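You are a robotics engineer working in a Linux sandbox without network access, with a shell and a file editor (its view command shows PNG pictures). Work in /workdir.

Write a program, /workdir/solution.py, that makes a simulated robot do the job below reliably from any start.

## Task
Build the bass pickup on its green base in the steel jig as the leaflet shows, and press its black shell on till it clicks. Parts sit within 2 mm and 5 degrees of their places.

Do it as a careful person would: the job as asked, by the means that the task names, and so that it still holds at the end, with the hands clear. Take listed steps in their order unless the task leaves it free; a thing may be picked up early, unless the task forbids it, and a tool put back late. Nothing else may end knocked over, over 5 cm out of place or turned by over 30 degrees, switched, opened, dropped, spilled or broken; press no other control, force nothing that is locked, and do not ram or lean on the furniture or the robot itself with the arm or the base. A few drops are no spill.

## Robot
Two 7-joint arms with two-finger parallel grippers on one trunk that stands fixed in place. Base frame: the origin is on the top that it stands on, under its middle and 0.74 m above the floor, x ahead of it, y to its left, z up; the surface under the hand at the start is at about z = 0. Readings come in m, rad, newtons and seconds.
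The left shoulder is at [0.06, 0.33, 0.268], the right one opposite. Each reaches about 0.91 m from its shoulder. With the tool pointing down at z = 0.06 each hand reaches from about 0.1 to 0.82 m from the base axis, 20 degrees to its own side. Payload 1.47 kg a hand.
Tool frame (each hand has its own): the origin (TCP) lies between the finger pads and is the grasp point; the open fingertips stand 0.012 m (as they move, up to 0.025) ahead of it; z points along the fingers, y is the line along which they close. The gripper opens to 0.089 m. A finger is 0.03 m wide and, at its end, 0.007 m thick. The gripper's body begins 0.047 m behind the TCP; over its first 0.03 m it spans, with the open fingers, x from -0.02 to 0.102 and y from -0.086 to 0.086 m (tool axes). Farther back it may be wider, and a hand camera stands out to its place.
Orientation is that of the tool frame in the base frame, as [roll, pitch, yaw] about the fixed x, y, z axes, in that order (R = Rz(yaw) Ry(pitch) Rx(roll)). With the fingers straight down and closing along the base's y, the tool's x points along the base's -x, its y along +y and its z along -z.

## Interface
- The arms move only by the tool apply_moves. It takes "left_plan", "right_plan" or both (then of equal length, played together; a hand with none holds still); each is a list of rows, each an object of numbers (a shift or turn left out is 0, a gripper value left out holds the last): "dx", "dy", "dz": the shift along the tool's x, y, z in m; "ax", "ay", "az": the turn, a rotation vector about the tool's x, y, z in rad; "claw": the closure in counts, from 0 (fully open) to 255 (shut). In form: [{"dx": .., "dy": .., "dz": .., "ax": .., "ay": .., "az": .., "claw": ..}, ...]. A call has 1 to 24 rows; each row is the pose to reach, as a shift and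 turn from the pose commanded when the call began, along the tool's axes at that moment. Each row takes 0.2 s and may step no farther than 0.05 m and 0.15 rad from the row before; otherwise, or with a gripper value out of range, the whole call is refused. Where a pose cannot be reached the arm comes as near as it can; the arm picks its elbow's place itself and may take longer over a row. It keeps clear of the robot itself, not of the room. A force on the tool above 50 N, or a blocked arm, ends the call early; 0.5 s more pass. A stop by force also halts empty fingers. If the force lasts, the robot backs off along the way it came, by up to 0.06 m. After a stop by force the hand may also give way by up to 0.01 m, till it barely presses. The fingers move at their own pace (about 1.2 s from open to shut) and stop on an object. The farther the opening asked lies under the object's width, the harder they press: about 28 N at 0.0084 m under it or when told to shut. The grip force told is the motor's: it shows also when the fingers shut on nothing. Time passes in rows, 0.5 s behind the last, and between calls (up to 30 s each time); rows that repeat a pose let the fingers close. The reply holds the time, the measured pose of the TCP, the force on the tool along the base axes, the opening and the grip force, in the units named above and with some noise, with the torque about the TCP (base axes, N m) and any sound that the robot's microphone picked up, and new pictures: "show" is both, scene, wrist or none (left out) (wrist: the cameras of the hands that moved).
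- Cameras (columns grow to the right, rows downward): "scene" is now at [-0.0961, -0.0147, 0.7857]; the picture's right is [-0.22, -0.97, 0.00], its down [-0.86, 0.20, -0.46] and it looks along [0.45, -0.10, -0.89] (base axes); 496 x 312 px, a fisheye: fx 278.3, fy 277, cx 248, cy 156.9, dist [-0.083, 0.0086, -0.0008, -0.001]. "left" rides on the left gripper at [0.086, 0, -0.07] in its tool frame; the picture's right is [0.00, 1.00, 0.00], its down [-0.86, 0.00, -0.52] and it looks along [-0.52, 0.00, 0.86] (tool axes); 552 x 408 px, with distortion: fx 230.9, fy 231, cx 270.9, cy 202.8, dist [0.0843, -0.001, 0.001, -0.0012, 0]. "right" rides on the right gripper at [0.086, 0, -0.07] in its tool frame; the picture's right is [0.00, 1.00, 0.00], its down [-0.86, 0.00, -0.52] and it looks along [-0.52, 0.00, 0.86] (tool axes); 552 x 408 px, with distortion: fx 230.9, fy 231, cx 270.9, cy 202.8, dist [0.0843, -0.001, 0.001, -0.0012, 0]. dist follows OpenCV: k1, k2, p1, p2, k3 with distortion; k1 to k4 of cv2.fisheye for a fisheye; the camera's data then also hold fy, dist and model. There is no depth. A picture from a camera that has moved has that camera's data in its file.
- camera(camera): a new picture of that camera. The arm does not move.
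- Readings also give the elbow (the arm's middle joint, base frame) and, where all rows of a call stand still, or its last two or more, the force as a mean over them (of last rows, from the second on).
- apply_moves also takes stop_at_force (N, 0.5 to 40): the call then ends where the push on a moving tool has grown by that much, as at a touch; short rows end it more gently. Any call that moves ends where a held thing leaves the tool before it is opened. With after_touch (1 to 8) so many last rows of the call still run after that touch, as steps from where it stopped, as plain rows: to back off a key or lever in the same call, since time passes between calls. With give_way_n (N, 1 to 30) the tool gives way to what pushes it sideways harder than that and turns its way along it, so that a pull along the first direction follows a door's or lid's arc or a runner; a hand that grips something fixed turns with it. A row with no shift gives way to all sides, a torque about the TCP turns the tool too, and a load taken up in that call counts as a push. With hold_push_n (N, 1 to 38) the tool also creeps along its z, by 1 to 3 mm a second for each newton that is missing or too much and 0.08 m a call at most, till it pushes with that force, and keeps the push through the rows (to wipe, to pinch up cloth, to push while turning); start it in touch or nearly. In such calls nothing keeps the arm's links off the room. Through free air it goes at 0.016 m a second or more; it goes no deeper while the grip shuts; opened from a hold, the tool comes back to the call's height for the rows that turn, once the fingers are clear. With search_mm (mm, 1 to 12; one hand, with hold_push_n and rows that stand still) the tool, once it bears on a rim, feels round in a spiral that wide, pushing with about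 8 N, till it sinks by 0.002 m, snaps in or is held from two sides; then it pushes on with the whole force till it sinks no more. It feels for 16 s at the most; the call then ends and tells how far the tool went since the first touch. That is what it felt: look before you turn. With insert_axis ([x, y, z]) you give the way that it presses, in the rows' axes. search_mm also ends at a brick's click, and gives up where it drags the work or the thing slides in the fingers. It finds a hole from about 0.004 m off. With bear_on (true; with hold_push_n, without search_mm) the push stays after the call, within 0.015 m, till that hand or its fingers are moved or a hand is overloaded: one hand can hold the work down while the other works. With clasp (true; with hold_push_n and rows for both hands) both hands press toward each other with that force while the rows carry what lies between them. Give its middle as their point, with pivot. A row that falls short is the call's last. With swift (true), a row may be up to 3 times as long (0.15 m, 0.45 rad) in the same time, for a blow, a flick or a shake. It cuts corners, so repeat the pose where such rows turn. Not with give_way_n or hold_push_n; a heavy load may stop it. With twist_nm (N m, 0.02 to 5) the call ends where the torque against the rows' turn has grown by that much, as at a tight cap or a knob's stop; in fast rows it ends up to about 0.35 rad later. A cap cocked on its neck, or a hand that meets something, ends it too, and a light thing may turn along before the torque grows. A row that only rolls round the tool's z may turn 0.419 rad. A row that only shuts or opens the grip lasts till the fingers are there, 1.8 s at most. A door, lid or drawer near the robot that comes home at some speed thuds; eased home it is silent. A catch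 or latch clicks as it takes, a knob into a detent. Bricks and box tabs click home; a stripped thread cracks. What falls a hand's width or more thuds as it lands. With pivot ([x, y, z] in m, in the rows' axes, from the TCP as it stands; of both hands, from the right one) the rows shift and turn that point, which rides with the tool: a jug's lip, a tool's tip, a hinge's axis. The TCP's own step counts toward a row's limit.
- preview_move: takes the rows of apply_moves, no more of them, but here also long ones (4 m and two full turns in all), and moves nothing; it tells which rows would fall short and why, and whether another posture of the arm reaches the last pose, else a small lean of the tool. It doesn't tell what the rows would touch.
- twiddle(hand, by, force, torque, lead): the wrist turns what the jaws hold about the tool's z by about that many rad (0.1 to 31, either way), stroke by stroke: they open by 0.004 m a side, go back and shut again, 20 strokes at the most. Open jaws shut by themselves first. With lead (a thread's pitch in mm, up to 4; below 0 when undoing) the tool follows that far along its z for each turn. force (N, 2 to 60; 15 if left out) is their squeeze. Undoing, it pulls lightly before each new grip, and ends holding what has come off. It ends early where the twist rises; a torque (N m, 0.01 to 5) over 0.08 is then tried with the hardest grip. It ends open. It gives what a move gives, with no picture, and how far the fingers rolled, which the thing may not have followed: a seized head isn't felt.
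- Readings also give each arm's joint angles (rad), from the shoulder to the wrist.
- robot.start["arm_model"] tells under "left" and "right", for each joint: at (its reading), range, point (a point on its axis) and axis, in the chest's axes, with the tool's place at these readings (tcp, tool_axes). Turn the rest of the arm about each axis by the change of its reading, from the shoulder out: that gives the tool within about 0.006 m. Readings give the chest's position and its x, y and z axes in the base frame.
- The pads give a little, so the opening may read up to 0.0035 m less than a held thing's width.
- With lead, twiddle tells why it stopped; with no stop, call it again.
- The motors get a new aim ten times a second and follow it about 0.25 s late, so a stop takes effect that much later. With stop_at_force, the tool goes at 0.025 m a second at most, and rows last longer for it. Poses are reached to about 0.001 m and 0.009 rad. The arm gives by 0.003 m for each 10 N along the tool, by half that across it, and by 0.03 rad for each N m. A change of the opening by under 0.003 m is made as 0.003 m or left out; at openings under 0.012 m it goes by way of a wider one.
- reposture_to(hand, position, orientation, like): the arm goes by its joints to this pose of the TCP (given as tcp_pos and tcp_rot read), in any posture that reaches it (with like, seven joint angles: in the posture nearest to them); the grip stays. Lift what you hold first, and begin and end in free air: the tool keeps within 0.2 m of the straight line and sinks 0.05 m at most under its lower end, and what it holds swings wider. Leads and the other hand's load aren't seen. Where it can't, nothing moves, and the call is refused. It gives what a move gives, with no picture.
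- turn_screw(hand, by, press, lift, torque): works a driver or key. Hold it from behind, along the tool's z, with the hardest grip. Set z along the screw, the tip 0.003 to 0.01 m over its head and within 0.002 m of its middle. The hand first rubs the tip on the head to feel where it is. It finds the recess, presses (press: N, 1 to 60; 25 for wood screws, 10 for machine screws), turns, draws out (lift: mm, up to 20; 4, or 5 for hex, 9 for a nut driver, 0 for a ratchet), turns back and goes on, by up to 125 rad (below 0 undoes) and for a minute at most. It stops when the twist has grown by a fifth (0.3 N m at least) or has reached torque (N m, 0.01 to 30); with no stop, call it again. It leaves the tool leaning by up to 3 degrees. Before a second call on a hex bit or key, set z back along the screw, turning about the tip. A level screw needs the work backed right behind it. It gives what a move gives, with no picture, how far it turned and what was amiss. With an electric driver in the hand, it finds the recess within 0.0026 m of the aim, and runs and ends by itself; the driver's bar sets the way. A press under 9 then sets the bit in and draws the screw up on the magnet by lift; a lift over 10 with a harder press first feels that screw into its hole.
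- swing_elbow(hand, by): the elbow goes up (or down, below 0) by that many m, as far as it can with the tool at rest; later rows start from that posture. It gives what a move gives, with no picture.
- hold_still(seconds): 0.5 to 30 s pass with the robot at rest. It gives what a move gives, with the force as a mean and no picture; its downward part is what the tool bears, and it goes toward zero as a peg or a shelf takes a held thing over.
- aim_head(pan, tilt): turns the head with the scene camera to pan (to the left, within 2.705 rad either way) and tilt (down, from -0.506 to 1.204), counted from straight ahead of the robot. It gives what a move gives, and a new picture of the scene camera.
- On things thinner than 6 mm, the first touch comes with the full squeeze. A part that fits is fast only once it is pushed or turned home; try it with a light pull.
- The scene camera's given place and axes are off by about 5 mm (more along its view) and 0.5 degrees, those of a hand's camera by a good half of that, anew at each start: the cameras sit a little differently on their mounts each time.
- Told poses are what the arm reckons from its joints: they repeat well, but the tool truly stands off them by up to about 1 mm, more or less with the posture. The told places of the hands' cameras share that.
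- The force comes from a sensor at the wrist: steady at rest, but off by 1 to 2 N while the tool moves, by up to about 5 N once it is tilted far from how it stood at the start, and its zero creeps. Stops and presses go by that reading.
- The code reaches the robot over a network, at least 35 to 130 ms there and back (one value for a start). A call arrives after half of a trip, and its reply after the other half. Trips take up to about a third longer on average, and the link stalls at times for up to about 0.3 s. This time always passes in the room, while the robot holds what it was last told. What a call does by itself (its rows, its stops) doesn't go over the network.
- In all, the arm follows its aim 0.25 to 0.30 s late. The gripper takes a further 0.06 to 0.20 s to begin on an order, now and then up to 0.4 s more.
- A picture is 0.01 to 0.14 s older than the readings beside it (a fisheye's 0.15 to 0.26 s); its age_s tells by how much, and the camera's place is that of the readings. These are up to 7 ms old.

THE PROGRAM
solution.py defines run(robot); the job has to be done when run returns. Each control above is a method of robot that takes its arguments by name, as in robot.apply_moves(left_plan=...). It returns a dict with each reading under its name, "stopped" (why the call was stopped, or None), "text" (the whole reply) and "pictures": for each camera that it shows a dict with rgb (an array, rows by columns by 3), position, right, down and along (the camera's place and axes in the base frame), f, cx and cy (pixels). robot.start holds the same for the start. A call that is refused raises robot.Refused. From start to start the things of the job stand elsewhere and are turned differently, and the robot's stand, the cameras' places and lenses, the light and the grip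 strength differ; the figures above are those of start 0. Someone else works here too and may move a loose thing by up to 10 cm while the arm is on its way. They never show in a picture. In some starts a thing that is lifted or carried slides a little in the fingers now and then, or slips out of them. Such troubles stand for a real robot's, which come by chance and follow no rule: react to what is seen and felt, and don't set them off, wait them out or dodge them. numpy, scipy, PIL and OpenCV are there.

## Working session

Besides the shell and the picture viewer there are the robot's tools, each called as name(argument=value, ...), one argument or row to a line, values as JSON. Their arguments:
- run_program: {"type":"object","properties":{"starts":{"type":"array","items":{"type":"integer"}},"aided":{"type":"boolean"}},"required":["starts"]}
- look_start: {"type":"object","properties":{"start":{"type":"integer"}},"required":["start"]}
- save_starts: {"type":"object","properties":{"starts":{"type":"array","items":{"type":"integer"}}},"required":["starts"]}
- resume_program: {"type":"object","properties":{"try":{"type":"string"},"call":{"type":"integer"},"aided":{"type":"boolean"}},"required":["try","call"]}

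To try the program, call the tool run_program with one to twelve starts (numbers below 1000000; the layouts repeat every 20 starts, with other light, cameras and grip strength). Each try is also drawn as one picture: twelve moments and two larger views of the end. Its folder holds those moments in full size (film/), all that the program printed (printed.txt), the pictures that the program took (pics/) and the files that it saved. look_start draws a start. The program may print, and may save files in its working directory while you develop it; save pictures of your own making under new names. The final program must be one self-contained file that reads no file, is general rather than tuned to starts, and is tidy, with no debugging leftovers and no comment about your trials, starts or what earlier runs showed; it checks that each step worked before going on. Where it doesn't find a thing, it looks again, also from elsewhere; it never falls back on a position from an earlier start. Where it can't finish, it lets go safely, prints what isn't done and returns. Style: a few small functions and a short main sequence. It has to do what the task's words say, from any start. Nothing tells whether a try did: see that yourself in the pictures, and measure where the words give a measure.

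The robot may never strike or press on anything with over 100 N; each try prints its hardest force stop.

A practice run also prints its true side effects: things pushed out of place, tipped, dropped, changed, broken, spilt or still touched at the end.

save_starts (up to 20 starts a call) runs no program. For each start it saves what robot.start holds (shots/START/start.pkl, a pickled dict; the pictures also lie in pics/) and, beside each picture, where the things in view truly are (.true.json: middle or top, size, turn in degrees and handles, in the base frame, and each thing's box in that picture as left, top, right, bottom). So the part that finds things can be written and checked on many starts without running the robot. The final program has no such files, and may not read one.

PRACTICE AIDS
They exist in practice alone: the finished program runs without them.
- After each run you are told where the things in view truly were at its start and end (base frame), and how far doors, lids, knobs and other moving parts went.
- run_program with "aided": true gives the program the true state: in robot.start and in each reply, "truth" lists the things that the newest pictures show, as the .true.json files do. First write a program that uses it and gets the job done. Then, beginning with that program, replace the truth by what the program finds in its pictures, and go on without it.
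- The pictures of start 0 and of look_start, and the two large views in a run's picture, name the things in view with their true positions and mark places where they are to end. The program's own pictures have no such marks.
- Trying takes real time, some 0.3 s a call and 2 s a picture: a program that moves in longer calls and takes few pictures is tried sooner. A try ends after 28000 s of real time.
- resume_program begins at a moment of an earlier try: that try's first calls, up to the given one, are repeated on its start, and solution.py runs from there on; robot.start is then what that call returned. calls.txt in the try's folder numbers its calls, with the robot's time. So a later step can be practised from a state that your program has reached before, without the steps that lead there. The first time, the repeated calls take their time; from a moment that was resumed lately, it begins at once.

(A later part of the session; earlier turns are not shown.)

```bash
cd /workdir; ls; cat mk.sh; wc -l src/*; cat src/00_head.py src/10_arm.py src/20_hand.py
```

```text
__pycache__
dev
mk.sh
pics
runs
shots
solution.py
src
src_v2
src_v3
start0
tmp
#!/bin/bash
# mk.sh [extra dev files] -> development build;  mk.sh final -> clean build
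cd /workdir
if [ "$1" = final ]; then cat src/*.py | grep -v '^ *note(' > solution.py; else cat src/*.py "$@" dev/log.py > solution.py; fi
python -m py_compile solution.py && wc -l solution.py
   78 src/00_head.py
  103 src/10_arm.py
  234 src/20_hand.py
  152 src/30_view.py
   57 src/35_chart.py
  133 src/40_parts.py
  201 src/50_bench.py
   79 src/60_grip.py
  154 src/65_pick.py
   91 src/68_watch.py
  196 src/70_build.py
 1478 total
"""Build the bass pickup in its jig: keeper bars, ferrite bar, coils, pole pieces, shell."""
import collections
import contextlib
import copy
import functools
import heapq
import itertools

import cv2
import numpy as np
from scipy.spatial.transform import Rotation

MM = 0.001
UP = np.array([0.0, 0.0, 1.0])


class Trouble(Exception):
    """A step did not work out."""


class Slip(Exception):
    """The fingers have lost what they held."""


class DeadEnd(Exception):
    """The job cannot be finished."""


def turn(vector):
    return Rotation.from_rotvec(vector).as_matrix()


def unit(vectors):
    return vectors / (np.linalg.norm(vectors, axis=-1, keepdims=True) + 1e-12)


def wrapped(angle):
    return (angle + np.pi) % (2 * np.pi) - np.pi


def frame(position, yaw=0.0, axes=None):
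    pose = np.eye(4)
    pose[:3, :3] = turn(yaw * UP) if axes is None else axes
    pose[:3, 3] = position
    return pose


def downward(position, yaw, lean=0.0):
    """Tool pose with the fingers down and the camera's side toward yaw."""
    return frame(position, axes=turn(yaw * UP) @ turn([np.pi, 0, 0]) @ turn([0, lean, 0]))


def shifted(pose, shift):
    return frame(pose[:3, 3] + shift, axes=pose[:3, :3])


def carry(pose, points):
    return np.asarray(points) @ pose[:3, :3].T + pose[:3, 3]


def heading(pose):
    return np.arctan2(pose[1, 0], pose[0, 0])


def tilt(pose):
    return np.arccos(min(pose[2, 2], 1))


def step_between(a, b):
    """Shift and turn from pose a to pose b, in a's axes."""
    step = np.linalg.inv(a) @ b
    return np.r_[step[:3, 3], Rotation.from_matrix(step[:3, :3]).as_rotvec()]


def stepped(pose, step):
    return pose @ frame(step[:3], axes=turn(step[3:]))


# ---------------------------------------------------------------- arms

# Balls round the upright right arm: the joint that carries each, its place from the shoulder, its radius.
ARM_BALLS = np.array([
    [0, 0, 0, -.21, .055], [0, 0, 0, -.14, .05], [0, 0, 0, -.07, .05], [1, 0, 0, 0, .055],
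    [2, 0, .078, 0, .052], [2, 0, .07, .09, .05], [2, 0, .005, .11, .052], [2, 0, 0, .18, .048],
    [3, .02, 0, .24, .05], [3, .052, -.01, .293, .055], [4, .052, -.068, .293, .05],
    [4, .015, -.066, .335, .048], [4, -.025, -.058, .385, .05], [4, -.025, 0, .40, .05],
    [5, -.025, 0, .48, .045], [5, -.025, -.02, .55, .045], [5, -.025, -.05, .63, .04],
    [6, -.025, 0, .635, .042], [6, -.095, 0, .635, .042], [6, -.101, 0, .70, .042]])
# Balls round the shut hand, in the tool frame; the first column spreads them with the opening.
HAND_BALLS = np.array([
    [0, 0, 0, -.135, .042], [0, 0, .018, -.085, .032], [0, 0, -.018, -.085, .032],
    [0, .086, 0, -.077, .024], [0, .06, 0, -.115, .018],
    [.4, 0, .028, -.042, .022], [-.4, 0, -.028, -.042, .022],
    [.5, 0, .01, -.012, .015], [-.5, 0, -.01, -.012, .015]])
# Points under the camera and along the back of the hand and the wrist, in the tool frame.
BODY = np.array([(.07, 0, -.05), (.1, 0, -.05), *((-.02, y, z) for y in (-.06, -.03, 0, .03, .06) for z in (-.05, -.075)),
                 *((0.4 * z - .012, y, z) for y in (-.04, -.02, 0, .02, .04) for z in (-.09, -.115, -.14, -.165, -.19))])
FINGER = np.array([[0, 0], [7.5, 0], [11, 25], [15, 45], [17, 62], [0, 62]]) * MM  # its section: out from the pad, up from the tip
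FULL_OPENING = 0.089


def tip_reach(opening):
    """How far the fingertips stand ahead of the TCP at this opening."""
    return -0.0297 + np.sqrt(0.055 ** 2 - (opening / 2 - 0.009) ** 2)


def finger_points(opening):
    """Points on both fingers, in the tool frame."""
    x, out, up = (g.ravel() for g in np.meshgrid(np.linspace(-15, 15, 7) * MM, [0, 1], np.arange(5) * 9 * MM))
    points = np.c_[x, opening / 2 + out * np.interp(up, FINGER[1:5, 1], FINGER[1:5, 0]), tip_reach(opening) - up]
    return np.r_[points, points * [1, -1, 1]]


class Chain:
    """Kinematics of one arm, for many postures at once."""

    def __init__(self, start, side):
        model, chest = start["arm_model"][side], np.array(start["chest position"])
        self.limits = np.array(model["range"])
        self.points, self.axes = np.array(model["point"]) + chest, np.array(model["axis"])
        upright = self.links(-np.array([model["at"]]))[0]
        self.tool = upright[7] @ frame(model["tcp"] + chest, axes=np.array(model["tool_axes"]).T)
        self.points = np.array([carry(t, p) for t, p in zip(upright, self.points)])
        self.axes = np.array([t[:3, :3] @ a for t, a in zip(upright, self.axes)])
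        self.shoulder = self.points[0]
        self.arm_balls = ARM_BALLS[:, 1:4] * [1, 1 if side == "right" else -1, 1] + self.shoulder

    def links(self, q):
        links = [np.tile(np.eye(4), (len(q), 1, 1))]
        for point, axis, angles in zip(self.points, self.axes, q.T):
            joint = links[0].copy()
            joint[:, :3, :3] = turn(angles[:, None] * axis)
            joint[:, :3, 3] = point - joint[:, :3, :3] @ point
            links.append(links[-1] @ joint)
        return np.stack(links, 1)

    def tools(self, q):
        return self.links(q)[:, 7] @ self.tool

    def solve(self, q, goals, rounds=25):
        """The postures next to q that reach the goals, and whether they do."""
        for _ in range(rounds):
            links = self.links(q)
            tool = links[:, 7] @ self.tool
            twist = Rotation.from_matrix(goals[..., :3, :3] @ tool[:, :3, :3].mT).as_rotvec()
            miss = np.c_[goals[..., :3, 3] - tool[:, :3, 3], twist * 0.3]
            axes = np.einsum("njab,jb->nja", links[:, :7, :3, :3], self.axes)
            points = np.einsum("njab,jb->nja", links[:, :7, :3, :3], self.points) + links[:, :7, :3, 3]
            rates = np.concatenate([np.cross(axes, tool[:, None, :3, 3] - points), axes * 0.3], 2)
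            change = (rates @ np.linalg.solve(rates.mT @ rates + 1e-5 * np.eye(6), miss[..., None]))[..., 0]
            q = q + change / np.maximum(1, 2.5 * np.abs(change).max(1, keepdims=True))
        return q, np.abs(miss).max(1) < 0.5 * MM

    def postures(self, goal):
        """Postures with the elbow up that reach the goal, swung to either side."""
        sense, way = self.axes[0, 2], goal[:3, 3] - self.shoulder
        swing, lean = (g.ravel() for g in np.meshgrid(np.linspace(-2.4, 2.4, 13), [-0.6, -0.2, 0.2, 0.6]))
        bearing = np.arctan2(way[1], way[0])
        seeds = np.tile([0, 0, 0, 2.2, 0, 0.8, 0.0], (len(swing), 1))
        seeds[:, 0], seeds[:, 1], seeds[:, 2] = sense * (bearing - swing), lean, sense * swing
        seeds[:, 6] = sense * wrapped(bearing - heading(goal))
        q, reached = self.solve(seeds, goal)
        middle = self.limits.mean(1)
        q = middle + wrapped(q - middle)
        return q[reached & (self.slack(q) > 0.06)]

    def slack(self, q):
        return np.minimum(q - self.limits[:, 0], self.limits[:, 1] - q).min(-1)

    def balls(self, q, opening, load=None):
        """Centres and radii of balls that cover the arm, the hand and its load."""
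        links = self.links(q)
        owners = links[:, ARM_BALLS[:, 0].astype(int)]
        arm = np.einsum("nsab,sb->nsa", owners[..., :3, :3], self.arm_balls) + owners[..., :3, 3]
        tool = links[:, 7] @ self.tool
        hand = HAND_BALLS[:, 1:] + np.outer(HAND_BALLS[:, 0], [0, opening, 0, 0])
        hand = np.r_[hand, load.balls()] if load else hand
        centres = np.concatenate([arm, hand[:, :3] @ tool[:, :3, :3].mT + tool[:, None, :3, 3]], 1)
        return centres, np.r_[ARM_BALLS[:, 4], hand[:, 3]]


class Room:
    """What the arms must keep off: the head's post, the walls ahead and to the right, and the leaflets."""

    POST = np.array([[0, 0, .02, .055], [.055, .012, .097, .02], [.055, -.012, .097, .02], [.025, 0, .097, .032],
                     *([-.012, 0, z, .028] for z in np.arange(.06, .7, .03))])

    def __init__(self):
        self.corner, self.leaflets = (0.6, -0.52), []

    def distance(self, points):
        """How far points are from all this; the leaflets slide at a touch, so they get a margin that grows with height."""
        gaps = [self.corner[0] - points[..., 0], points[..., 1] - self.corner[1], ball_gap(points, self.POST[:, :3], self.POST[:, 3])]
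        for foot in self.leaflets:
            depth, side, height = np.moveaxis(carry(np.linalg.inv(foot), points), -1, 0)
            beyond = np.stack([0.454 * height - 0.891 * depth, np.abs(side) - 0.21, height - 0.265], -1)
            gaps.append(box_gap(beyond) - np.clip(0.15 * height, 0, 0.016))
        return np.min(gaps, 0)


def box_gap(beyond):
    """Distance from a box, below zero inside it, given how far points lie beyond each pair of its faces."""
    return np.linalg.norm(np.maximum(beyond, 0), axis=-1) + np.minimum(beyond.max(-1), 0)


def ball_gap(points, centres, radii):
    return (np.linalg.norm(points[..., None, :] - centres, axis=-1) - radii).min(-1)


CLEAR = 0.05  # what is carried at this height passes over everything on the table
FOOT_MARGIN = 0.025  # the robot keeps its hand about this far off the arm's own foot
DETOURS = np.array([[-.08, 0, 0], [.08, 0, 0], [0, 0, .08], [.16, 0, .04], [-.12, 0, .1]])


class Hand:
    """One arm with its gripper and camera."""

    def __init__(self, robot, side):
        self.robot, self.side, self.chain = robot, side, Chain(robot.start, side)
        self.room = self.other = self.jig = self.load = None
        self.sense, self.clicked = 1 if side == "right" else -1, False
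        self.mount, self.bias = np.zeros(6), np.zeros(3)
        self.read(robot.start)
        self.aim = self.pose

    def read(self, reply):
        side = self.side
        axes = Rotation.from_euler("xyz", reply[side + "_tcp_rot"]).as_matrix()
        self.pose = frame(reply[side + "_tcp_pos"] + self.bias, axes=axes)
        self.joints = np.array(reply[side + "_joint angles"])
        self.opening, self.force = reply[side + "_width"], np.array(reply[side + "_ft_force"])
        self.reply, self.clicked = reply, self.clicked or "heard: snap" in reply["text"]

    def look(self):
        """A picture from this hand. Its camera's told pose is finer than the tool's, so it is kept."""
        view = View(self.robot.camera(camera=self.side)["pictures"][self.side], self.mount, self.opening)
        pose = view.told @ np.linalg.inv(CAMERA)
        drift = 0.3 * (pose[:3, 3] - self.pose[:3, 3])
        self.pose, self.bias, self.aim = pose, self.bias + drift, shifted(self.aim, drift)
        return view

    def clearance(self, q, opening):
        """The least gap between this arm and anything tall, for each posture."""
        centres, radii = self.chain.balls(q, opening, self.load)
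        others, other_radii = self.other.chain.balls(self.other.joints[None], self.other.opening)
        gaps = np.minimum(self.room.distance(centres), ball_gap(centres, others[0], other_radii) - 0.01)
        wrist = len(ARM_BALLS) - 4
        own = radii[:7] + FOOT_MARGIN * (np.arange(7) < 3)
        gaps[:, wrist:] = np.minimum(gaps[:, wrist:], ball_gap(centres[:, wrist:], centres[:, None, :7], own))
        gaps[:, wrist:wrist + 4] = np.minimum(gaps[:, wrist:wrist + 4], centres[:, wrist:wrist + 4, 2] - 0.025)
        return (gaps - radii)[:, 4:].min(1)

    def options(self, goal, opening, below=None):
        """Postures for the goal, the best first, with their costs; below is a pose to go on to."""
        q = self.chain.postures(goal)
        if not len(q):
            return q, np.zeros(0), np.zeros(0)
        gap, slack = self.clearance(q, opening), self.chain.slack(q)
        if below is not None:
            lower, reached = self.chain.solve(q, below, 6)
            gap = np.where(reached, np.minimum(gap, self.clearance(lower, opening)), -1)
            slack = np.minimum(slack, self.chain.slack(lower))
        cost = (100 * np.maximum(0.04 - gap, 0) + 8 * np.maximum(0.25 - slack, 0) + np.abs(q[:, 4])
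                + 0.1 * np.abs(q[:, 2]) + 0.15 * np.abs(q - self.joints)[:, :3].max(1))
        order = [i for i in np.argsort(cost) if slack[i] > 0.04 and gap[i] > -0.005]
        return q[order], cost[order], gap[order]

    def route(self, goal, posture, via):
        """Postures along straight lines through via to the goal."""
        corners = np.array([self.pose[:3, 3], *via, goal[:3, 3]])
        along = np.r_[0, np.cumsum(np.linalg.norm(np.diff(corners, axis=0), axis=1) + 1e-6)]
        share = np.linspace(0, 1, 25)
        q = self.joints + np.outer(share, posture - self.joints)
        poses = self.chain.tools(q)
        poses[:, :3, 3] = np.transpose([np.interp(share * along[-1], along, c) for c in corners.T])
        q, reached = self.chain.solve(q, poses, 6)
        return q if reached.all() and self.chain.slack(q).min() > 0.02 else None

    def legs(self, route):
        """The fewest stops on a route between which the joints can go straight, and the gap kept."""
        points, tools, gap = self.extremes(), self.chain.tools(route), self.clearance(route, self.opening).min()
        floor = min(carry(tool, points)[:, 2].min() for tool in tools[[0, -1]]) - 0.005
        for count in (1, 2, 3, 4, 6, 12):
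            stops = np.arange(0, len(route), (len(route) - 1) // count)
            q = np.transpose([np.interp(np.arange(len(route)), stops, joint) for joint in route[stops].T])
            swept, kept = self.chain.tools(q), self.clearance(q, self.opening).min()
            high = (swept[:, 2, :3] @ points.T + swept[:, 2, 3:]).min() > floor
            if high and np.abs(swept - tools)[:, :3, 3].max() < 0.08 and kept > gap - 0.01:
                break
        return route[stops[1:]], kept if high else -1

    def ways(self, goal, below):
        """Stops on ways to the goal: first those that keep well clear of the room, then the tight ones."""
        postures, _, gaps = self.options(goal, self.opening, below)
        here = self.clearance(self.joints[None], self.opening)[0]
        middle, tight = (self.pose[:3, 3] + goal[:3, 3]) / 2, []
        for via in [[], *([middle + way] for way in DETOURS)]:
            for posture, end in list(zip(postures, gaps))[:16:2]:
                route = self.route(goal, posture, via)
                if route is not None:
                    stops, gap = self.legs(route)
                    if gap > min(0.02, here - 0.003, end - 0.003):
                        yield stops
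                    elif gap > min(0.003, here - 0.003):
                        tight.append((gap, stops))
        yield from (stops for _, stops in sorted(tight, key=lambda way: -way[0]))
        share, chance = np.linspace(0, 1, 25)[:, None], np.random.default_rng(0)
        for size, posture in itertools.product(np.linspace(0, 0.8, 40), postures[:16:4]):
            route = self.joints + share * (posture - self.joints) + np.sin(np.pi * share) * chance.normal(0, size, 7)
            stops, gap = self.legs(route)
            if gap > min(0.015, here - 0.003, gaps[0] - 0.003) and self.chain.slack(stops).min() > 0.02:
                yield stops

    def travel(self, goal, below=None):
        """Go through free air to the goal, in a posture from which the pose below is in reach too."""
        for attempt in range(8):
            stops = next(itertools.islice(self.ways(goal, below), attempt, None), None)
            if stops is None:
                break
            with contextlib.suppress(self.robot.Refused):
                for posture, pose in zip(stops, [*self.chain.tools(stops)[:-1], goal]):
                    back = self.joints, self.pose
                    if self.reposture(posture, pose):
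                        self.reposture(*back)
                        raise Trouble(f"the {self.side} arm met something on its way")
                return
        raise Trouble(f"the {self.side} hand has no free way to {goal[:3, 3].round(3)}")

    def reposture(self, posture, pose):
        self.read(self.robot.reposture_to(
            hand=self.side, position=(pose[:3, 3] - self.bias).tolist(), like=posture.tolist(),
            orientation=Rotation.from_matrix(pose[:3, :3]).as_euler("xyz").tolist()))
        return self.arrive(pose)

    def arrive(self, goal):
        """Take note of where a move ended and that the load is still there; tells if it ended early."""
        stopped = self.reply["stopped"] or ""
        self.aim = self.pose if stopped else goal
        if self.load and (self.opening < 5 * MM or "left the tool" in stopped):
            note("  opening", self.opening * 1000, self.pose, stopped[:40])
            lost, self.load = self.load, None
            raise Slip(f"the {lost.kind.name} is not in the fingers")
        return bool(stopped)

    def peer(self, spot, height, yaws=np.arange(12) * np.pi / 6, lean=0.0):
        """A picture of a spot on the table, from as nearly over it as the camera can get."""
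        plans = []
        for slant in (0.3, 0.55, 0.8):
            for yaw in yaws:
                tool = downward([0, 0, 0], yaw, lean)
                eye = carry(frame([*spot[:2], height], yaw), [(slant - 0.6 * lean) * height, 0, 0])
                goal = shifted(tool, eye - carry(tool, CAMERA[:3, 3]))
                costs = self.options(goal, FULL_OPENING)[1]
                if len(costs):
                    plans.append((costs[0] + 3 * slant + 0.1 * abs(wrapped(yaw - heading(self.pose))), goal))
            if plans and min(cost for cost, _ in plans) < 3 * slant + 1:
                break
        for _, goal in sorted(plans, key=lambda plan: plan[0])[:4]:
            with contextlib.suppress(Trouble):
                self.travel(goal)
                self.grip(FULL_OPENING)
                return [self.look()]
        return []

    def rows(self, goal, pace=0.02, rest=0):
        step = step_between(self.aim, goal)
        count = int(min(24 - rest, 1 + max(np.linalg.norm(step[:3]) / pace, np.linalg.norm(step[3:]) / 0.12)))
        shares = [*np.linspace(0, 1, count + 1)[1:], *[1] * rest]
        return [dict(zip(("dx", "dy", "dz", "ax", "ay", "az"), (step * share).tolist())) for share in shares]

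    def reaches(self, goal):
        return "would fall short" not in self.robot.preview_move(**{self.side + "_plan": self.rows(goal)})["text"]

    def move(self, goal, pace=0.02, opening=None, rest=0, **manner):
        """Go straight to a near pose, pace metres a row; tells if the move was stopped."""
        rows = self.rows(goal, pace, rest)
        if opening is not None:
            rows = [dict(row, claw=255 * (1 - opening / FULL_OPENING)) for row in rows]
        self.read(self.robot.apply_moves(**{self.side + "_plan": rows}, **manner))
        return self.arrive(goal)

    def grip(self, opening):
        if abs(opening - self.opening) > 2 * MM:
            self.move(self.aim, opening=opening)

    def rise(self, height=CLEAR):
        """Go straight up till the fingertips and the load are at least this high."""
        climb = height - carry(self.pose, self.extremes())[:, 2].min()
        if climb > MM:
            self.move(shifted(self.aim, climb * UP), pace=0.01)

    def extremes(self):
        return np.r_[finger_points(self.opening), BODY, self.load.corners() if self.load else BODY]

    def release(self, play):
        self.load = None
        self.grip(min(self.opening + play, FULL_OPENING))
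        self.rise()

    def touch(self, spot, yaw, opening=0.0, force=4):
        """Lower the fingertips on a spot till they push with this force; gives how far above it they do."""
        pose = downward(spot + tip_reach(opening) * UP, yaw)
        self.travel(shifted(pose, (CLEAR - spot[2]) * UP), pose)
        self.move(self.aim, opening=opening, rest=1 + int(abs(opening - self.opening) / 0.015))
        self.move(shifted(pose, -(3 + 0.35 * force) * MM * UP), pace=2 * MM, stop_at_force=force)
        return (self.pose - pose)[2, 3]

    def wiggle(self, size):
        """Rub to and fro under a light push, so that a part under the fingertips finds its seat."""
        path = [(0, 0), (1, 0), (0, 0), (-1, 0), (0, 0), (0, 0.6), (0, 0), (0, -0.6), (0, 0)]
        rows = [dict(dx=size * x, dy=size * y) for x, y in path for _ in range(2)]
        self.read(self.robot.apply_moves(**{self.side + "_plan": rows}, hold_push_n=5))
        self.aim = self.pose
```

```bash
cd /workdir; cat src/60_grip.py src/65_pick.py
```

```text
# ---------------------------------------------------------------- picking up

PLAY = 0.012
STEEP = 1.2  # leaning this far, the hand can take a lying pole piece so as to set it on its end


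class Grip(collections.namedtuple("Grip", "turned offset lean shallow")):
    """A way to hold a thing: turned from its length, offset from its middle, leaning, and by a share less deep."""

    def width(self, kind):
        return kind.size[1] if kind is POLE else np.abs([np.sin(self.turned), np.cos(self.turned)]) @ kind.size[:2]

    def opening(self, kind):
        return self.width(kind) + PLAY * (1 - self.shallow)

    def pose(self, thing):
        kind, tool = thing.kind, downward([0, 0, 0], heading(thing.pose) + self.turned, self.lean)
        contact = [-0.008 * np.sign(self.lean), 0, tip_reach(self.width(kind))]
        top = carry(thing.pose, turn(self.turned * UP) @ [self.offset, 0, kind.size[2]])
        depth = kind.depth * (1 - self.shallow) - 0.007 * abs(np.sin(self.lean))
        return shifted(tool, top - depth * UP - carry(tool, contact))


def grips(kind):
    """The ways to hold a thing of this kind, and what each costs."""
    along, across = [(0, 0), (np.pi, 0)], [(np.pi / 2, 9), (-np.pi / 2, 9)]
    short = [(0, 0, 0), (.005, 0, .5), (-.005, 0, .5), (.009, 0, 1), (-.009, 0, 1), (.014, 0, 3), (-.014, 0, 3),
             (0, -.3, 3), (0, .3, 3), (0, .6, 5)]
    long = [(share * kind.size[0], lean, 5 * abs(share) + 8 * abs(lean))
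            for share in (0, .12, -.12, .24, -.24, .35, -.35) for lean in (0, -.25, .25, .5, .7)]
    if kind is POLE:
        ways = [([(turned, 0) for turned in np.arange(0, 2 * np.pi, np.pi / 12)], short)]
    elif kind is LYING_POLE:
        ways = [(along + across + [(turned + askew, 8) for turned, _ in along for askew in (-0.5, 0.5)], short)]
    else:
        ways = [(along, long), (across * bool(kind.size[0] + PLAY < FULL_OPENING), [(0, 0, 0), (.005, .3, 1), (.005, .6, 2)])]
    if kind in UPRIGHT:
        yield from ((Grip(turned, 0, STEEP, 0), -12) for turned, _ in (along if kind.small else across))
    for turns, holds in ways:
        for (turned, a), (offset, lean, b), (shallow, c) in itertools.product(turns, holds, ((0, 0), (.3, 5), (.5, 9))):
            yield Grip(turned, offset, lean, shallow), a + b + c


def ranked_grips(bench, hands, thing):
    """Hands and grips for a thing, first those that keep well clear of all else and have not been tried on it."""
    others = [other for other in bench.others(thing) if other.distance(thing.middle(), level=True) < 0.15]
    tried, queue = bench.tried_on(thing), []
    for grip, cost in grips(thing.kind):
        points = carry(grip.pose(thing), np.r_[finger_points(grip.opening(thing.kind)), BODY])
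        gap = min([1] + [other.distance(points).min() for other in others])
        for hand in hands if gap > -1.5 * MM else ():
            again = sum(1 + 2 * (grip.turned == old.turned) + (grip == old) * (20 if grip.lean == STEEP else 2)
                        for user, old in tried if user is hand)
            queue.append((cost + again + 400 * max(0.008 - gap, 0) + 4000 * max(MM - gap, 0) + 0.3, len(queue), False, hand, grip))
    heapq.heapify(queue)
    while queue:
        cost, number, weighed, hand, grip = heapq.heappop(queue)
        if weighed:
            yield hand, grip
            continue
        pose = grip.pose(thing)
        for effort in hand.options(shifted(pose, CLEAR * UP), grip.opening(thing.kind), pose)[1][:1]:
            reach = np.linalg.norm(pose[:2, 3] - hand.chain.shoulder[:2])
            heapq.heappush(queue, (cost - 0.3 + effort + 3 * abs(reach - 0.35), number, True, hand, grip))


def held(hand, thing, grip):
    """The thing in the tool's frame, squared up between the pads; the opening tells which way up it is."""
    local = Thing(thing.kind, np.linalg.inv(hand.pose) @ thing.pose)
    kind, up, across = thing.kind, unit(local.pose[:3, 2] * [1, 0, 1]), np.array([0, -1, 0])
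    by_ends = hand.opening > kind.size[1] + 5 * MM
    if grip.lean == STEEP:
        kind, up = UPRIGHT[kind], np.cross(up, across)
    elif not by_ends:
        kind = min(kind, FALLEN.get(kind, UPRIGHT.get(kind, kind)), key=lambda form: abs(form.size[1] - hand.opening))
    axes = np.c_[np.cross(across, up), across, up] @ turn(by_ends * np.pi / 2 * UP)
    return Thing(kind, frame(local.middle() * [1, 0, 1] - up * kind.size[2] / 2, axes=axes))


def close_in(bench, kinds):
    """Go to a thing of these kinds and see it from above; gives the hand, the thing and the view."""
    for thing in bench.candidates(kinds):
        spot = thing.pose[:3, 3]
        for hand, grip in itertools.islice(ranked_grips(bench, bench.hands, thing), 1):
            bench.park(hand.other)
            views = (hand.peer(spot, 0.15, [heading(thing.pose) + grip.turned])
                     or hand.peer(spot, 0.15) or hand.peer(spot, 0.22, lean=0.35))
            for new in filter(thing.matches, bench.revise(views, spot, 0.06, [(thing.kind, spot[2])])):
                return hand, new, views
            print(f"the {thing.kind.name} is no longer at {spot.round(3)}")
            bench.forget(thing)
            bench.look_round(hand, spot, kinds)
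    raise DeadEnd(f"no {kinds[0].name} was found within reach")


def hover(bench, hand, thing):
    """Bring the open fingers close over a thing; gives the grip that they are set for."""
    for _, grip in itertools.islice(ranked_grips(bench, [hand], thing), 6):
        note("pick", thing.kind.name, hand.side, thing.pose, thing.score, np.degrees(grip.turned), grip.shallow, grip.offset * 1000, grip.lean)
        bench.tries.append((copy.copy(thing), hand, grip))
        pose = grip.pose(thing)
        hand.rise()
        hand.grip(grip.opening(thing.kind))
        with contextlib.suppress(Trouble):
            hand.travel(shifted(pose, CLEAR * UP), pose)
            if hand.reaches(pose):
                hand.move(shifted(pose, 0.022 * UP), pace=0.005, stop_at_force=4)
                return grip
    raise Trouble(f"the {hand.side} hand cannot get at the {thing.kind.name}")


def locate(bench, thing, views):
    """Fit a thing to the views, lying flat or else, if others bear it, higher, lower or tilted; tells if it is there."""
    def trial(pose, spread):
        pose, met, _ = fit(kind.outline, views, pose, np.array(spread))
        met = min(met, fit(kind.outline, views[-1:], pose, np.array(spread) / 4, reaches=(2,))[1])
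        return met - bench.strain_of(Thing(kind, pose)), met, pose

    kind, turning = thing.kind, .0001 if thing.kind is POLE else .05
    trials = [trial(thing.pose, [.003, .003, .00005 if kind in (FERRITE, LYING_POLE) else .001, .002, .002, turning])]
    if (trials[0][0] < 0.5 or len(bench.tried_on(thing)) > 1) and any(map(thing.overlaps, bench.others(thing))):
        sight = views[0].camera[:3, 3] - thing.middle()
        rolls, pitches = (0, -.25, .25)[:1 + 2 * (kind in (COIL, SHELL))], (0, -.15, .15, -.33, .33)[:1 if kind.small else 5]
        for rise, roll, pitch in itertools.product(np.arange(-12, 13, 4) * MM, rolls, pitches):
            start = stepped(shifted(thing.pose, rise * sight / sight[2]), np.r_[0, 0, 0, roll, pitch, 0])
            if Thing(kind, start).corners()[:, 2].min() > -4 * MM:
                score, met, pose = trial(start, [.003, .003, .002, .1 * (len(rolls) > 1), .1 * (len(pitches) > 1), turning])
                trials.append((score - 0.08, met, pose))
    _, met, thing.pose = max(trials, key=lambda result: result[0])
    note("  fit", thing.pose, met, len(trials), true=(kind, thing.pose))
    return met > 0.15 or kind is LYING_POLE


def aim_at(bench, hand, thing, views):
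    """Hover over a thing that the views show and find just how it lies; gives the grip."""
    for _ in range(2):
        grip, guess = hover(bench, hand, thing), thing.pose
        if not locate(bench, thing, views + [hand.look()]):
            raise Trouble(f"the {thing.kind.name} is no longer under the hand")
        if abs(thing.pose[2, 3] - guess[2, 3]) < 3 * MM and abs(tilt(thing.pose) - tilt(guess)) < 0.1:
            break
    return grip


def take(hand, thing, grip, deeper=0.0):
    """Lower the fingers round a thing, shut them and lift it."""
    pose = grip.pose(thing)
    hand.move(shifted(pose, 0.018 * UP))
    touched = hand.move(shifted(pose, -deeper * UP), pace=0.004, stop_at_force=4)
    hand.look()
    note("  down", (hand.pose - pose)[:3, 3] * 1000, hand.force, bool(hand.reply["stopped"]))
    if (hand.pose - pose)[2, 3] > deeper + min(thing.kind.depth * (1 - grip.shallow) - MM, 5 * MM):
        raise Trouble(f"the fingers met something beside the {thing.kind.name}")
    if touched:
        hand.move(shifted(hand.aim, 0.3 * MM * UP))
    hand.grip(0)
    if hand.opening < 5 * MM:
        raise Trouble(f"the fingers missed the {thing.kind.name}")
    hand.load = held(hand, thing, grip)
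    hand.rise()


def resting_place(bench, hand):
    """The load as it would lie on a free part of the table, fit to be taken up again, and the tool's pose for that."""
    points = np.r_[finger_points(hand.opening + PLAY), BODY]
    yaws = heading(hand.pose @ hand.load.pose) + np.radians([0, 45, -45, 90, -90, 135, -135, 180])
    for spot, yaw in itertools.product(bench.free_spots(hand.pose[:3, 3])[:80:4], yaws):
        rest = Thing(hand.load.kind, frame(spot, yaw))
        pose = rest.pose @ np.linalg.inv(hand.load.pose)
        costs = hand.options(shifted(pose, CLEAR * UP), hand.opening, pose)[1]
        gap = min(other.distance(np.r_[carry(pose, points), rest.corners()]).min() for other in bench.others(rest))
        if len(costs) and costs[0] < 3 and gap > 0.01 and not bench.tried_on(rest):
            for _, grip in itertools.islice(ranked_grips(bench, [hand], rest), 1):
                if grip.lean == STEEP * (rest.kind in UPRIGHT):
                    return rest, pose
    raise Trouble(f"there is no room to put the {hand.load.kind.name} down")


def put_down(bench, hand):
    """Set the held thing on a free part of the table."""
    for _ in range(4):
        hand.rise()
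        rest, pose = resting_place(bench, hand)
        with contextlib.suppress(Trouble):
            hand.travel(shifted(pose, (CLEAR + 0.01) * UP), pose)
            hand.move(shifted(pose, -8 * MM * UP), pace=3 * MM, stop_at_force=3)
            note("  put", rest.pose, (hand.pose - pose)[:3, 3] * 1000, hand.force, hand.opening * 1000)
            if carry(hand.pose, hand.extremes())[:, 2].min() < 13 * MM:
                hand.release(PLAY)
                bench.last_loss = rest.pose[:3, 3]
                return bench.things.append(rest)
        bench.fixed.append(Thing(OBSTACLE, rest.pose))
    raise Trouble(f"the {hand.load.kind.name} could not be put down")


def pick(bench, kinds):
    """Take up a thing of the first of these kinds, setting it straight first if need be; gives the hand that holds it."""
    for _ in range(5):
        hand, thing, views = close_in(bench, kinds)
        bench.forget(thing)
        bench.last_loss = thing.pose[:3, 3]
        deeper = 3 * MM * min(len(bench.tried_on(thing)), 3) * (thing.pose[2, 3] > 3 * MM)
        grip = aim_at(bench, hand, thing, views)
        take(hand, thing, grip, deeper)
        square = tilt(thing.pose) < 0.06 and abs(grip.lean) < 0.35 and abs(hand.opening - kinds[0].size[1]) < 1.2 * MM
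        if square and not deeper and hand.load.kind is kinds[0]:
            return hand
        put_down(bench, hand)
    raise Trouble(f"the {kinds[0].name} does not come to lie straight")


def drag(hand, stray):
    """Slide a part on the jig lengthwise outward, under the fingertips."""
    along = stray.pose[:3, 0]
    outward = along * [1, 1, 0] * np.sign(along @ ((stray.middle() - hand.jig[:3, 3]) * [1, 1, 0] + 0.1 * UP))
    if abs(hand.touch(stray.top(), heading(stray.pose) % np.pi)) < 5 * MM:
        hand.move(shifted(hand.aim, 0.6 * stray.kind.size[0] * outward), pace=2 * MM, hold_push_n=4, stop_at_force=12)
        hand.aim = hand.pose
    hand.rise()


def clear_away(bench, stray):
    """Take a part that has fallen on the jig off it; shift it if the fingers cannot get hold of it."""
    hand, _ = next(ranked_grips(bench, bench.hands, stray), (None, None))
    if hand and len(bench.tried_on(stray)) % 3 < 2:
        bench.park(hand.other)
        take(hand, stray, hover(bench, hand, stray), deeper=2 * MM)
        put_down(bench, hand)
    else:
        bench.tries.append((stray, None, None))
        drag(bench.hands[0], stray)
```

```bash
cd /workdir; cat src/68_watch.py src/70_build.py
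```

```text
# ---------------------------------------------------------------- watching the jig

STATIONS = ((0, 0.04), (-np.pi / 2, 0.01), (-np.pi, 0.04))  # the right hand's turn and its step back from the jig's middle
CHANGED = np.array([0.15, 0.06, 0.06, 1], np.float32)  # changes of the tones that tell of another thing


def difference(before, now, jig):
    """A view like the later one whose only tone is how surely each pixel has changed, leaving out shadows on colour."""
    marks = carry(jig, list(itertools.product((-.058, .058), (-.02, .02), [PLATE_TOP])))
    warp = cv2.getPerspectiveTransform(*(view.project(marks + 0.008 * UP).astype(np.float32) for view in (before, now)))
    old = cv2.warpPerspective(before.tones, warp, now.rgb.shape[1::-1], borderValue=[np.nan] * 4)
    new, near = now.tones - np.nanmedian(now.tones - old, (0, 1)), np.ones((3, 3))
    rise, fall = np.clip([new - cv2.dilate(old, near), cv2.erode(old, near) - new], 0, 1)
    steel = np.nanmedian(before.sample(before.project(marks[None])), (0, 1))
    fall[..., LIGHT] *= np.abs(new - steel)[..., [GREEN, WARM]].sum(-1) < 0.09
    view = copy.copy(now)
    view.tones = cv2.GaussianBlur(np.clip((np.maximum(rise, fall) / CHANGED).max(-1) - 0.4, 0, 1), (0, 0), 1)
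    return view


class Watch:
    """Tells what has come onto the jig since its pictures were last kept."""

    def __init__(self, bench):
        self.bench, self.hand = bench, bench.hands[0]
        self.kept, self.views, self.changes = {}, {}, []

    def look(self):
        self.bench.park(self.hand.other)
        self.views = {}
        for station in STATIONS:
            with contextlib.suppress(Trouble):
                self.views[station] = self.bench.overlook(self.hand, *station)
        if not self.views:
            raise DeadEnd("the jig cannot be seen")
        self.changes = [difference(self.kept[at], view, self.hand.jig) for at, view in self.views.items() if at in self.kept]

    def keep(self):
        self.kept = self.views

    def changed(self, points):
        """For each view and each row of points: the share of them at which it has changed."""
        shares = np.array([view.sample(view.project(points)) for view in self.changes])
        return np.where(np.isnan(shares), 0.3, shares).mean(-1)

    def shows(self, thing):
        """How surely a thing's top has come to be where it is said to be."""
        top = np.array(list(itertools.product(np.linspace(-.3, .3, 9), np.linspace(-.3, .3, 5), [1]))) * thing.kind.size
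        return self.changed(carry(thing.pose, top)[None]).mean()

    def rate(self, kind, trials):
        """How much of the change a part would explain at each of these places and turns, from 1 down.
        Of a standing pole piece only the top shows, as its side mirrors what is round it."""
        middles, axes = trials[:, :3], Rotation.from_euler("xyz", trials[:, 3:]).as_matrix()
        sights = [unit(view.camera[:3, 3] - middles) for view in self.changes]
        faces, shown = kind.size.prod() / kind.size, kind.inside
        areas = np.array([np.abs(np.einsum("nab,na->nb", axes, sight)) @ faces for sight in sights]) / faces[2]
        if kind is POLE:
            areas, shown = 0.7, shown * [0.8, 0.9, 0] + UP * kind.size[2] / 2
        gain = areas * (self.changed(shown @ axes.mT + middles[:, None]) - 0.3)
        return gain.mean(0) - self.bench.strain(kind, middles, axes)

    def explain(self, kind):
        """A part of this kind, lying anyhow on or by the jig, that best explains the change."""
        chance = np.random.default_rng(0)
        reach = JIG.size[1::-1] / 2 + kind.size[0] / 2
        ranges = np.array([*reach, .028, 0.8 * (kind in (COIL, SHELL)), {POLE: 0, LYING_POLE: 1.2}.get(kind, 0.6), np.pi])
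        middle = np.r_[self.hand.jig[:2, 3], 0.03, 0, 0, 0]
        trials = middle + chance.uniform(-1, 1, (10000, 6)) * ranges
        for spread in np.geomspace(0.25, 0.015, 16):
            scores = self.rate(kind, trials)
            best = trials[np.argsort(-scores)[:80]]
            steps = chance.normal(0, spread, (1000, 6)) * [.04, .04, .03, 1, 1.5, 2]
            trials = np.r_[best, np.clip(chance.choice(best, 1000) + steps, middle - ranges, middle + ranges)]
        pose = frame(best[0, :3], axes=Rotation.from_euler("xyz", best[0, 3:]).as_matrix())
        return Thing(kind, pose @ frame(-UP * kind.size[2] / 2), scores.max())

    def stray(self, kind):
        """A part of this kind that has fallen on the jig, if there is one."""
        for _ in range(3):
            stray = max(map(self.explain, (POLE, LYING_POLE) if kind is POLE else [kind]), key=lambda thing: thing.score)
            note("  stray", stray.kind.name, stray.pose, stray.score, true=(stray.kind, stray.pose))
            if stray.score < (0.2 if kind is POLE else 0.3):
                return None
            if stray.overlaps(self.bench.fixed[0]) and len(self.bench.tried_on(stray)) < 6:
                return stray
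            for view in self.changes:
                view.hide(stray.corners(2 * MM))
        return None


# ---------------------------------------------------------------- building

class Step:
    """A part's place on the base, the height at which it meets its guide, and that of what is under the fingers; in mm."""

    def __init__(self, kind, place, rim, floor):
        self.kind, self.place, self.rim, self.floor = kind, np.array(place) * MM, rim * MM, floor * MM


STEPS = [Step(KEEPER, (0, -12, 14.5), 17.5, 17.5), Step(KEEPER, (0, 12, 14.5), 17.5, 17.5),
         Step(FERRITE, (0, 0, 14.5), 17.5, 21.5),
         Step(COIL, (0, -12, 21.5), 34, 21.5), Step(COIL, (0, 12, 21.5), 34, 21.5),
         *(Step(POLE, (x, y, 21.5), 33.5, 33.5) for x in (-28.5, -9.5, 9.5, 28.5) for y in (-12, 12)),
         Step(SHELL, (0, 0, 14.5), 38, 14.5)]
SHELL_SPAN = 0.038  # at this opening the fingertips bear on the shell beside its holes


class Work:
    """The pickup so far, and how its base lies in the jig."""

    def __init__(self):
        self.done, self.play = [], np.eye(4)

    def left(self):
        return [step for step in STEPS if step not in self.done]

    def floor(self, step):
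        """The height of what is under the fingers as they put a part in."""
        return step.floor + COIL.size[2] * (step.kind is COIL and self.done[-1].kind is COIL)

    def outline(self):
        outline = base_outline(bare=not self.done)
        for step in STEPS:
            if step.kind is COIL:
                outline.join(*(COIL.outline, step.place) if step in self.done else [pins_outline(step.place[1] / MM)])
        return outline

    def measure(self, hand, views):
        base, met, _ = fit(self.outline(), views, hand.jig @ self.play, [.001, .001, .0001, .0001, .0001, .01], reaches=(4, 2, 1.5))
        note("  base", np.linalg.inv(hand.jig) @ base, met, true=(JIG, base))
        if met > 0.25:
            self.play = np.linalg.inv(hand.jig) @ base

    def seated(self, hand, step):
        """The step's part where it belongs, as this hand reckons and facing the way that it works."""
        return Thing(step.kind, hand.jig @ self.play @ frame(step.place, (hand.sense + 1) * np.pi / 2))


def measure_load(hand, view):
    load = hand.load
    pose, met, _ = fit(load.kind.over_base, [view], hand.pose @ load.pose, [.002, .0002, .001, .002, .03, .005])
    note("  load", np.linalg.inv(hand.pose @ load.pose) @ pose, met, true=(load.kind, hand.pose @ load.pose))
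    if met > 0.35:
        load.pose = np.linalg.inv(hand.pose) @ pose
    elif met < 0.2 and load.kind in (COIL, SHELL):
        raise Trouble(f"the {load.kind.name} has shifted in the fingers")


def insert(hand, work, step):
    """Carry the held part over its place, lower it in and let go."""
    def tool(height):
        return shifted(work.seated(hand, step).pose @ np.linalg.inv(hand.load.pose), (height - step.place[2]) * UP)

    def foot():
        return (np.linalg.inv(hand.jig) @ hand.pose @ hand.load.pose)[2, 3]

    hand.travel(tool(CLEAR), tool(step.place[2]))
    view = hand.look()
    measure_load(hand, view)
    view.hide(Thing(step.kind, hand.pose @ hand.load.pose).corners(MM))
    work.measure(hand, [view])
    above = step.rim + 2.5 * MM
    hand.move(shifted(tool(above), (hand.aim - hand.pose)[:3, 3] / 2), pace=0.005, stop_at_force=4)
    for _ in range(4):
        hand.look()
        miss = (tool(above) - hand.pose)[:3, 3] * [1, 1, 0]
        note("  miss", miss * 1000, true=(step.kind, work.seated(hand, step).pose))
        if np.abs(miss).max() < 0.55 * MM:
            break
        hand.move(shifted(hand.aim, 0.8 * miss))
    tips = carry(np.linalg.inv(hand.load.pose), finger_points(hand.opening))[:, 2].min()
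    lowest = max(step.place[2], work.floor(step) - tips)
    hand.move(shifted(hand.aim, (lowest - 3 * MM - foot()) * UP), pace=1.5 * MM, stop_at_force=4)
    note("  in", foot() * 1000, lowest * 1000, hand.force, bool(hand.reply["stopped"]))
    if foot() > lowest + 1.5 * MM:
        hand.move(hand.aim, rest=2, hold_push_n=8, search_mm=3, insert_axis=(-hand.aim[2, :3]).tolist())
        hand.aim = hand.pose
        note("  search", foot() * 1000, (hand.pose - tool(above))[:2, 3] * 1000, hand.force, (hand.reply["stopped"] or "")[:60])
    if foot() > lowest + max(2.5 * MM, (step.rim - lowest) / 2):
        raise Trouble(f"the {step.kind.name} does not go in")
    hand.release(7 * MM)


def feel(hand, part, force=4):
    """How far above its place the top of a part is felt."""
    height = hand.touch(part.top(), heading(part.pose), SHELL_SPAN * (part.kind is SHELL), force)
    note("  touch", height * 1000, force, hand.clicked)
    return height


def accept(bench, watch, work, kind):
    """See and feel whether a new part of this kind is in a seat, and rub it in if it nearly is."""
    hand, leeway = watch.hand, 2.5 * MM if kind is SHELL else 0.8 * MM
    for size in (3, 5, 2, 7, 0):
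        watch.look()
        step = max((step for step in work.left() if step.kind is kind), key=lambda step: watch.shows(work.seated(hand, step)))
        part = work.seated(hand, step)
        note("  shows", STEPS.index(step), watch.shows(part), true=(kind, part.pose))
        if watch.shows(part) < 0.5:
            return False
        height = feel(hand, part)
        if leeway < height < 4 * MM and size:
            hand.wiggle(size * MM)
        hand.rise()
        if -2 * MM < height <= leeway:
            work.done.append(step)
            bench.fixed.append(part)
            work.measure(hand, list(watch.views.values()))
            watch.keep()
            return True
        if not leeway < height < 4 * MM:
            break
    return False


def let_go(bench):
    """Set down what the working hand still holds, on a free spot or else where it is, and lift the hand clear."""
    hand = min(bench.hands, key=lambda hand: hand.pose[2, 3])
    with contextlib.suppress(Trouble, Slip):
        if hand.load:
            put_down(bench, hand)
    with contextlib.suppress(Slip):
        if hand.load:
            hand.move(shifted(hand.aim, -hand.pose[2, 3] * UP), pace=0.005, stop_at_force=3)
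    bench.last_loss = hand.pose[:3, 3] * [1, 1, 0]
    hand.release(PLAY)


def add_part(bench, watch, work):
    """Put the next part in; whatever goes wrong, see what became of it and go on from there."""
    step, stray = work.left()[0], None
    kinds = (step.kind, FALLEN[step.kind]) if step.kind in FALLEN else (step.kind,)
    note("STEP", STEPS.index(step), step.kind.name, state=(bench, work))
    for _ in range(20):
        try:
            if stray:
                clear_away(bench, stray)
            else:
                insert(pick(bench, kinds), work, step)
        except (Trouble, Slip) as trouble:
            print(trouble)
            let_go(bench)
            note("  lost", look=bench, kind=step.kind)
        if accept(bench, watch, work, step.kind):
            return
        stray = watch.stray(step.kind)
        if not stray:
            hand = bench.hands[int(bench.last_loss[1] > 0)]
            bench.park(hand.other)
            bench.look_round(hand, bench.last_loss, kinds)
    raise DeadEnd(f"the {step.kind.name} could not be put in")


def press_shell(bench, work):
    """Press the shell down till it has clicked and stays down."""
    hand = bench.hands[0]
    shell = work.seated(hand, STEPS[-1])
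    loose = feel(hand, shell)
    for force in (24, 30, 36):
        hand.rise()
        feel(hand, shell, force)
        hand.rise()
        height = feel(hand, shell)
        if height < (max(0.9 * MM, loose - 0.6 * MM) if hand.clicked or hand.other.clicked else 0.4 * MM):
            return hand.rise()
    raise DeadEnd("the shell did not click")


def run(robot):
    bench, work = Bench(robot), Work()
    watch = Watch(bench)
    try:
        bench.get_bearings()
        watch.look()
        watch.keep()
        while work.left():
            add_part(bench, watch, work)
        press_shell(bench, work)
    except (DeadEnd, Trouble, Slip) as trouble:
        print(f"{trouble}; not done:", *(step.kind.name + "," for step in work.left()), "pressing the shell home")
        let_go(bench)
    for hand in bench.hands:
        with contextlib.suppress(Trouble):
            bench.park(hand)
```

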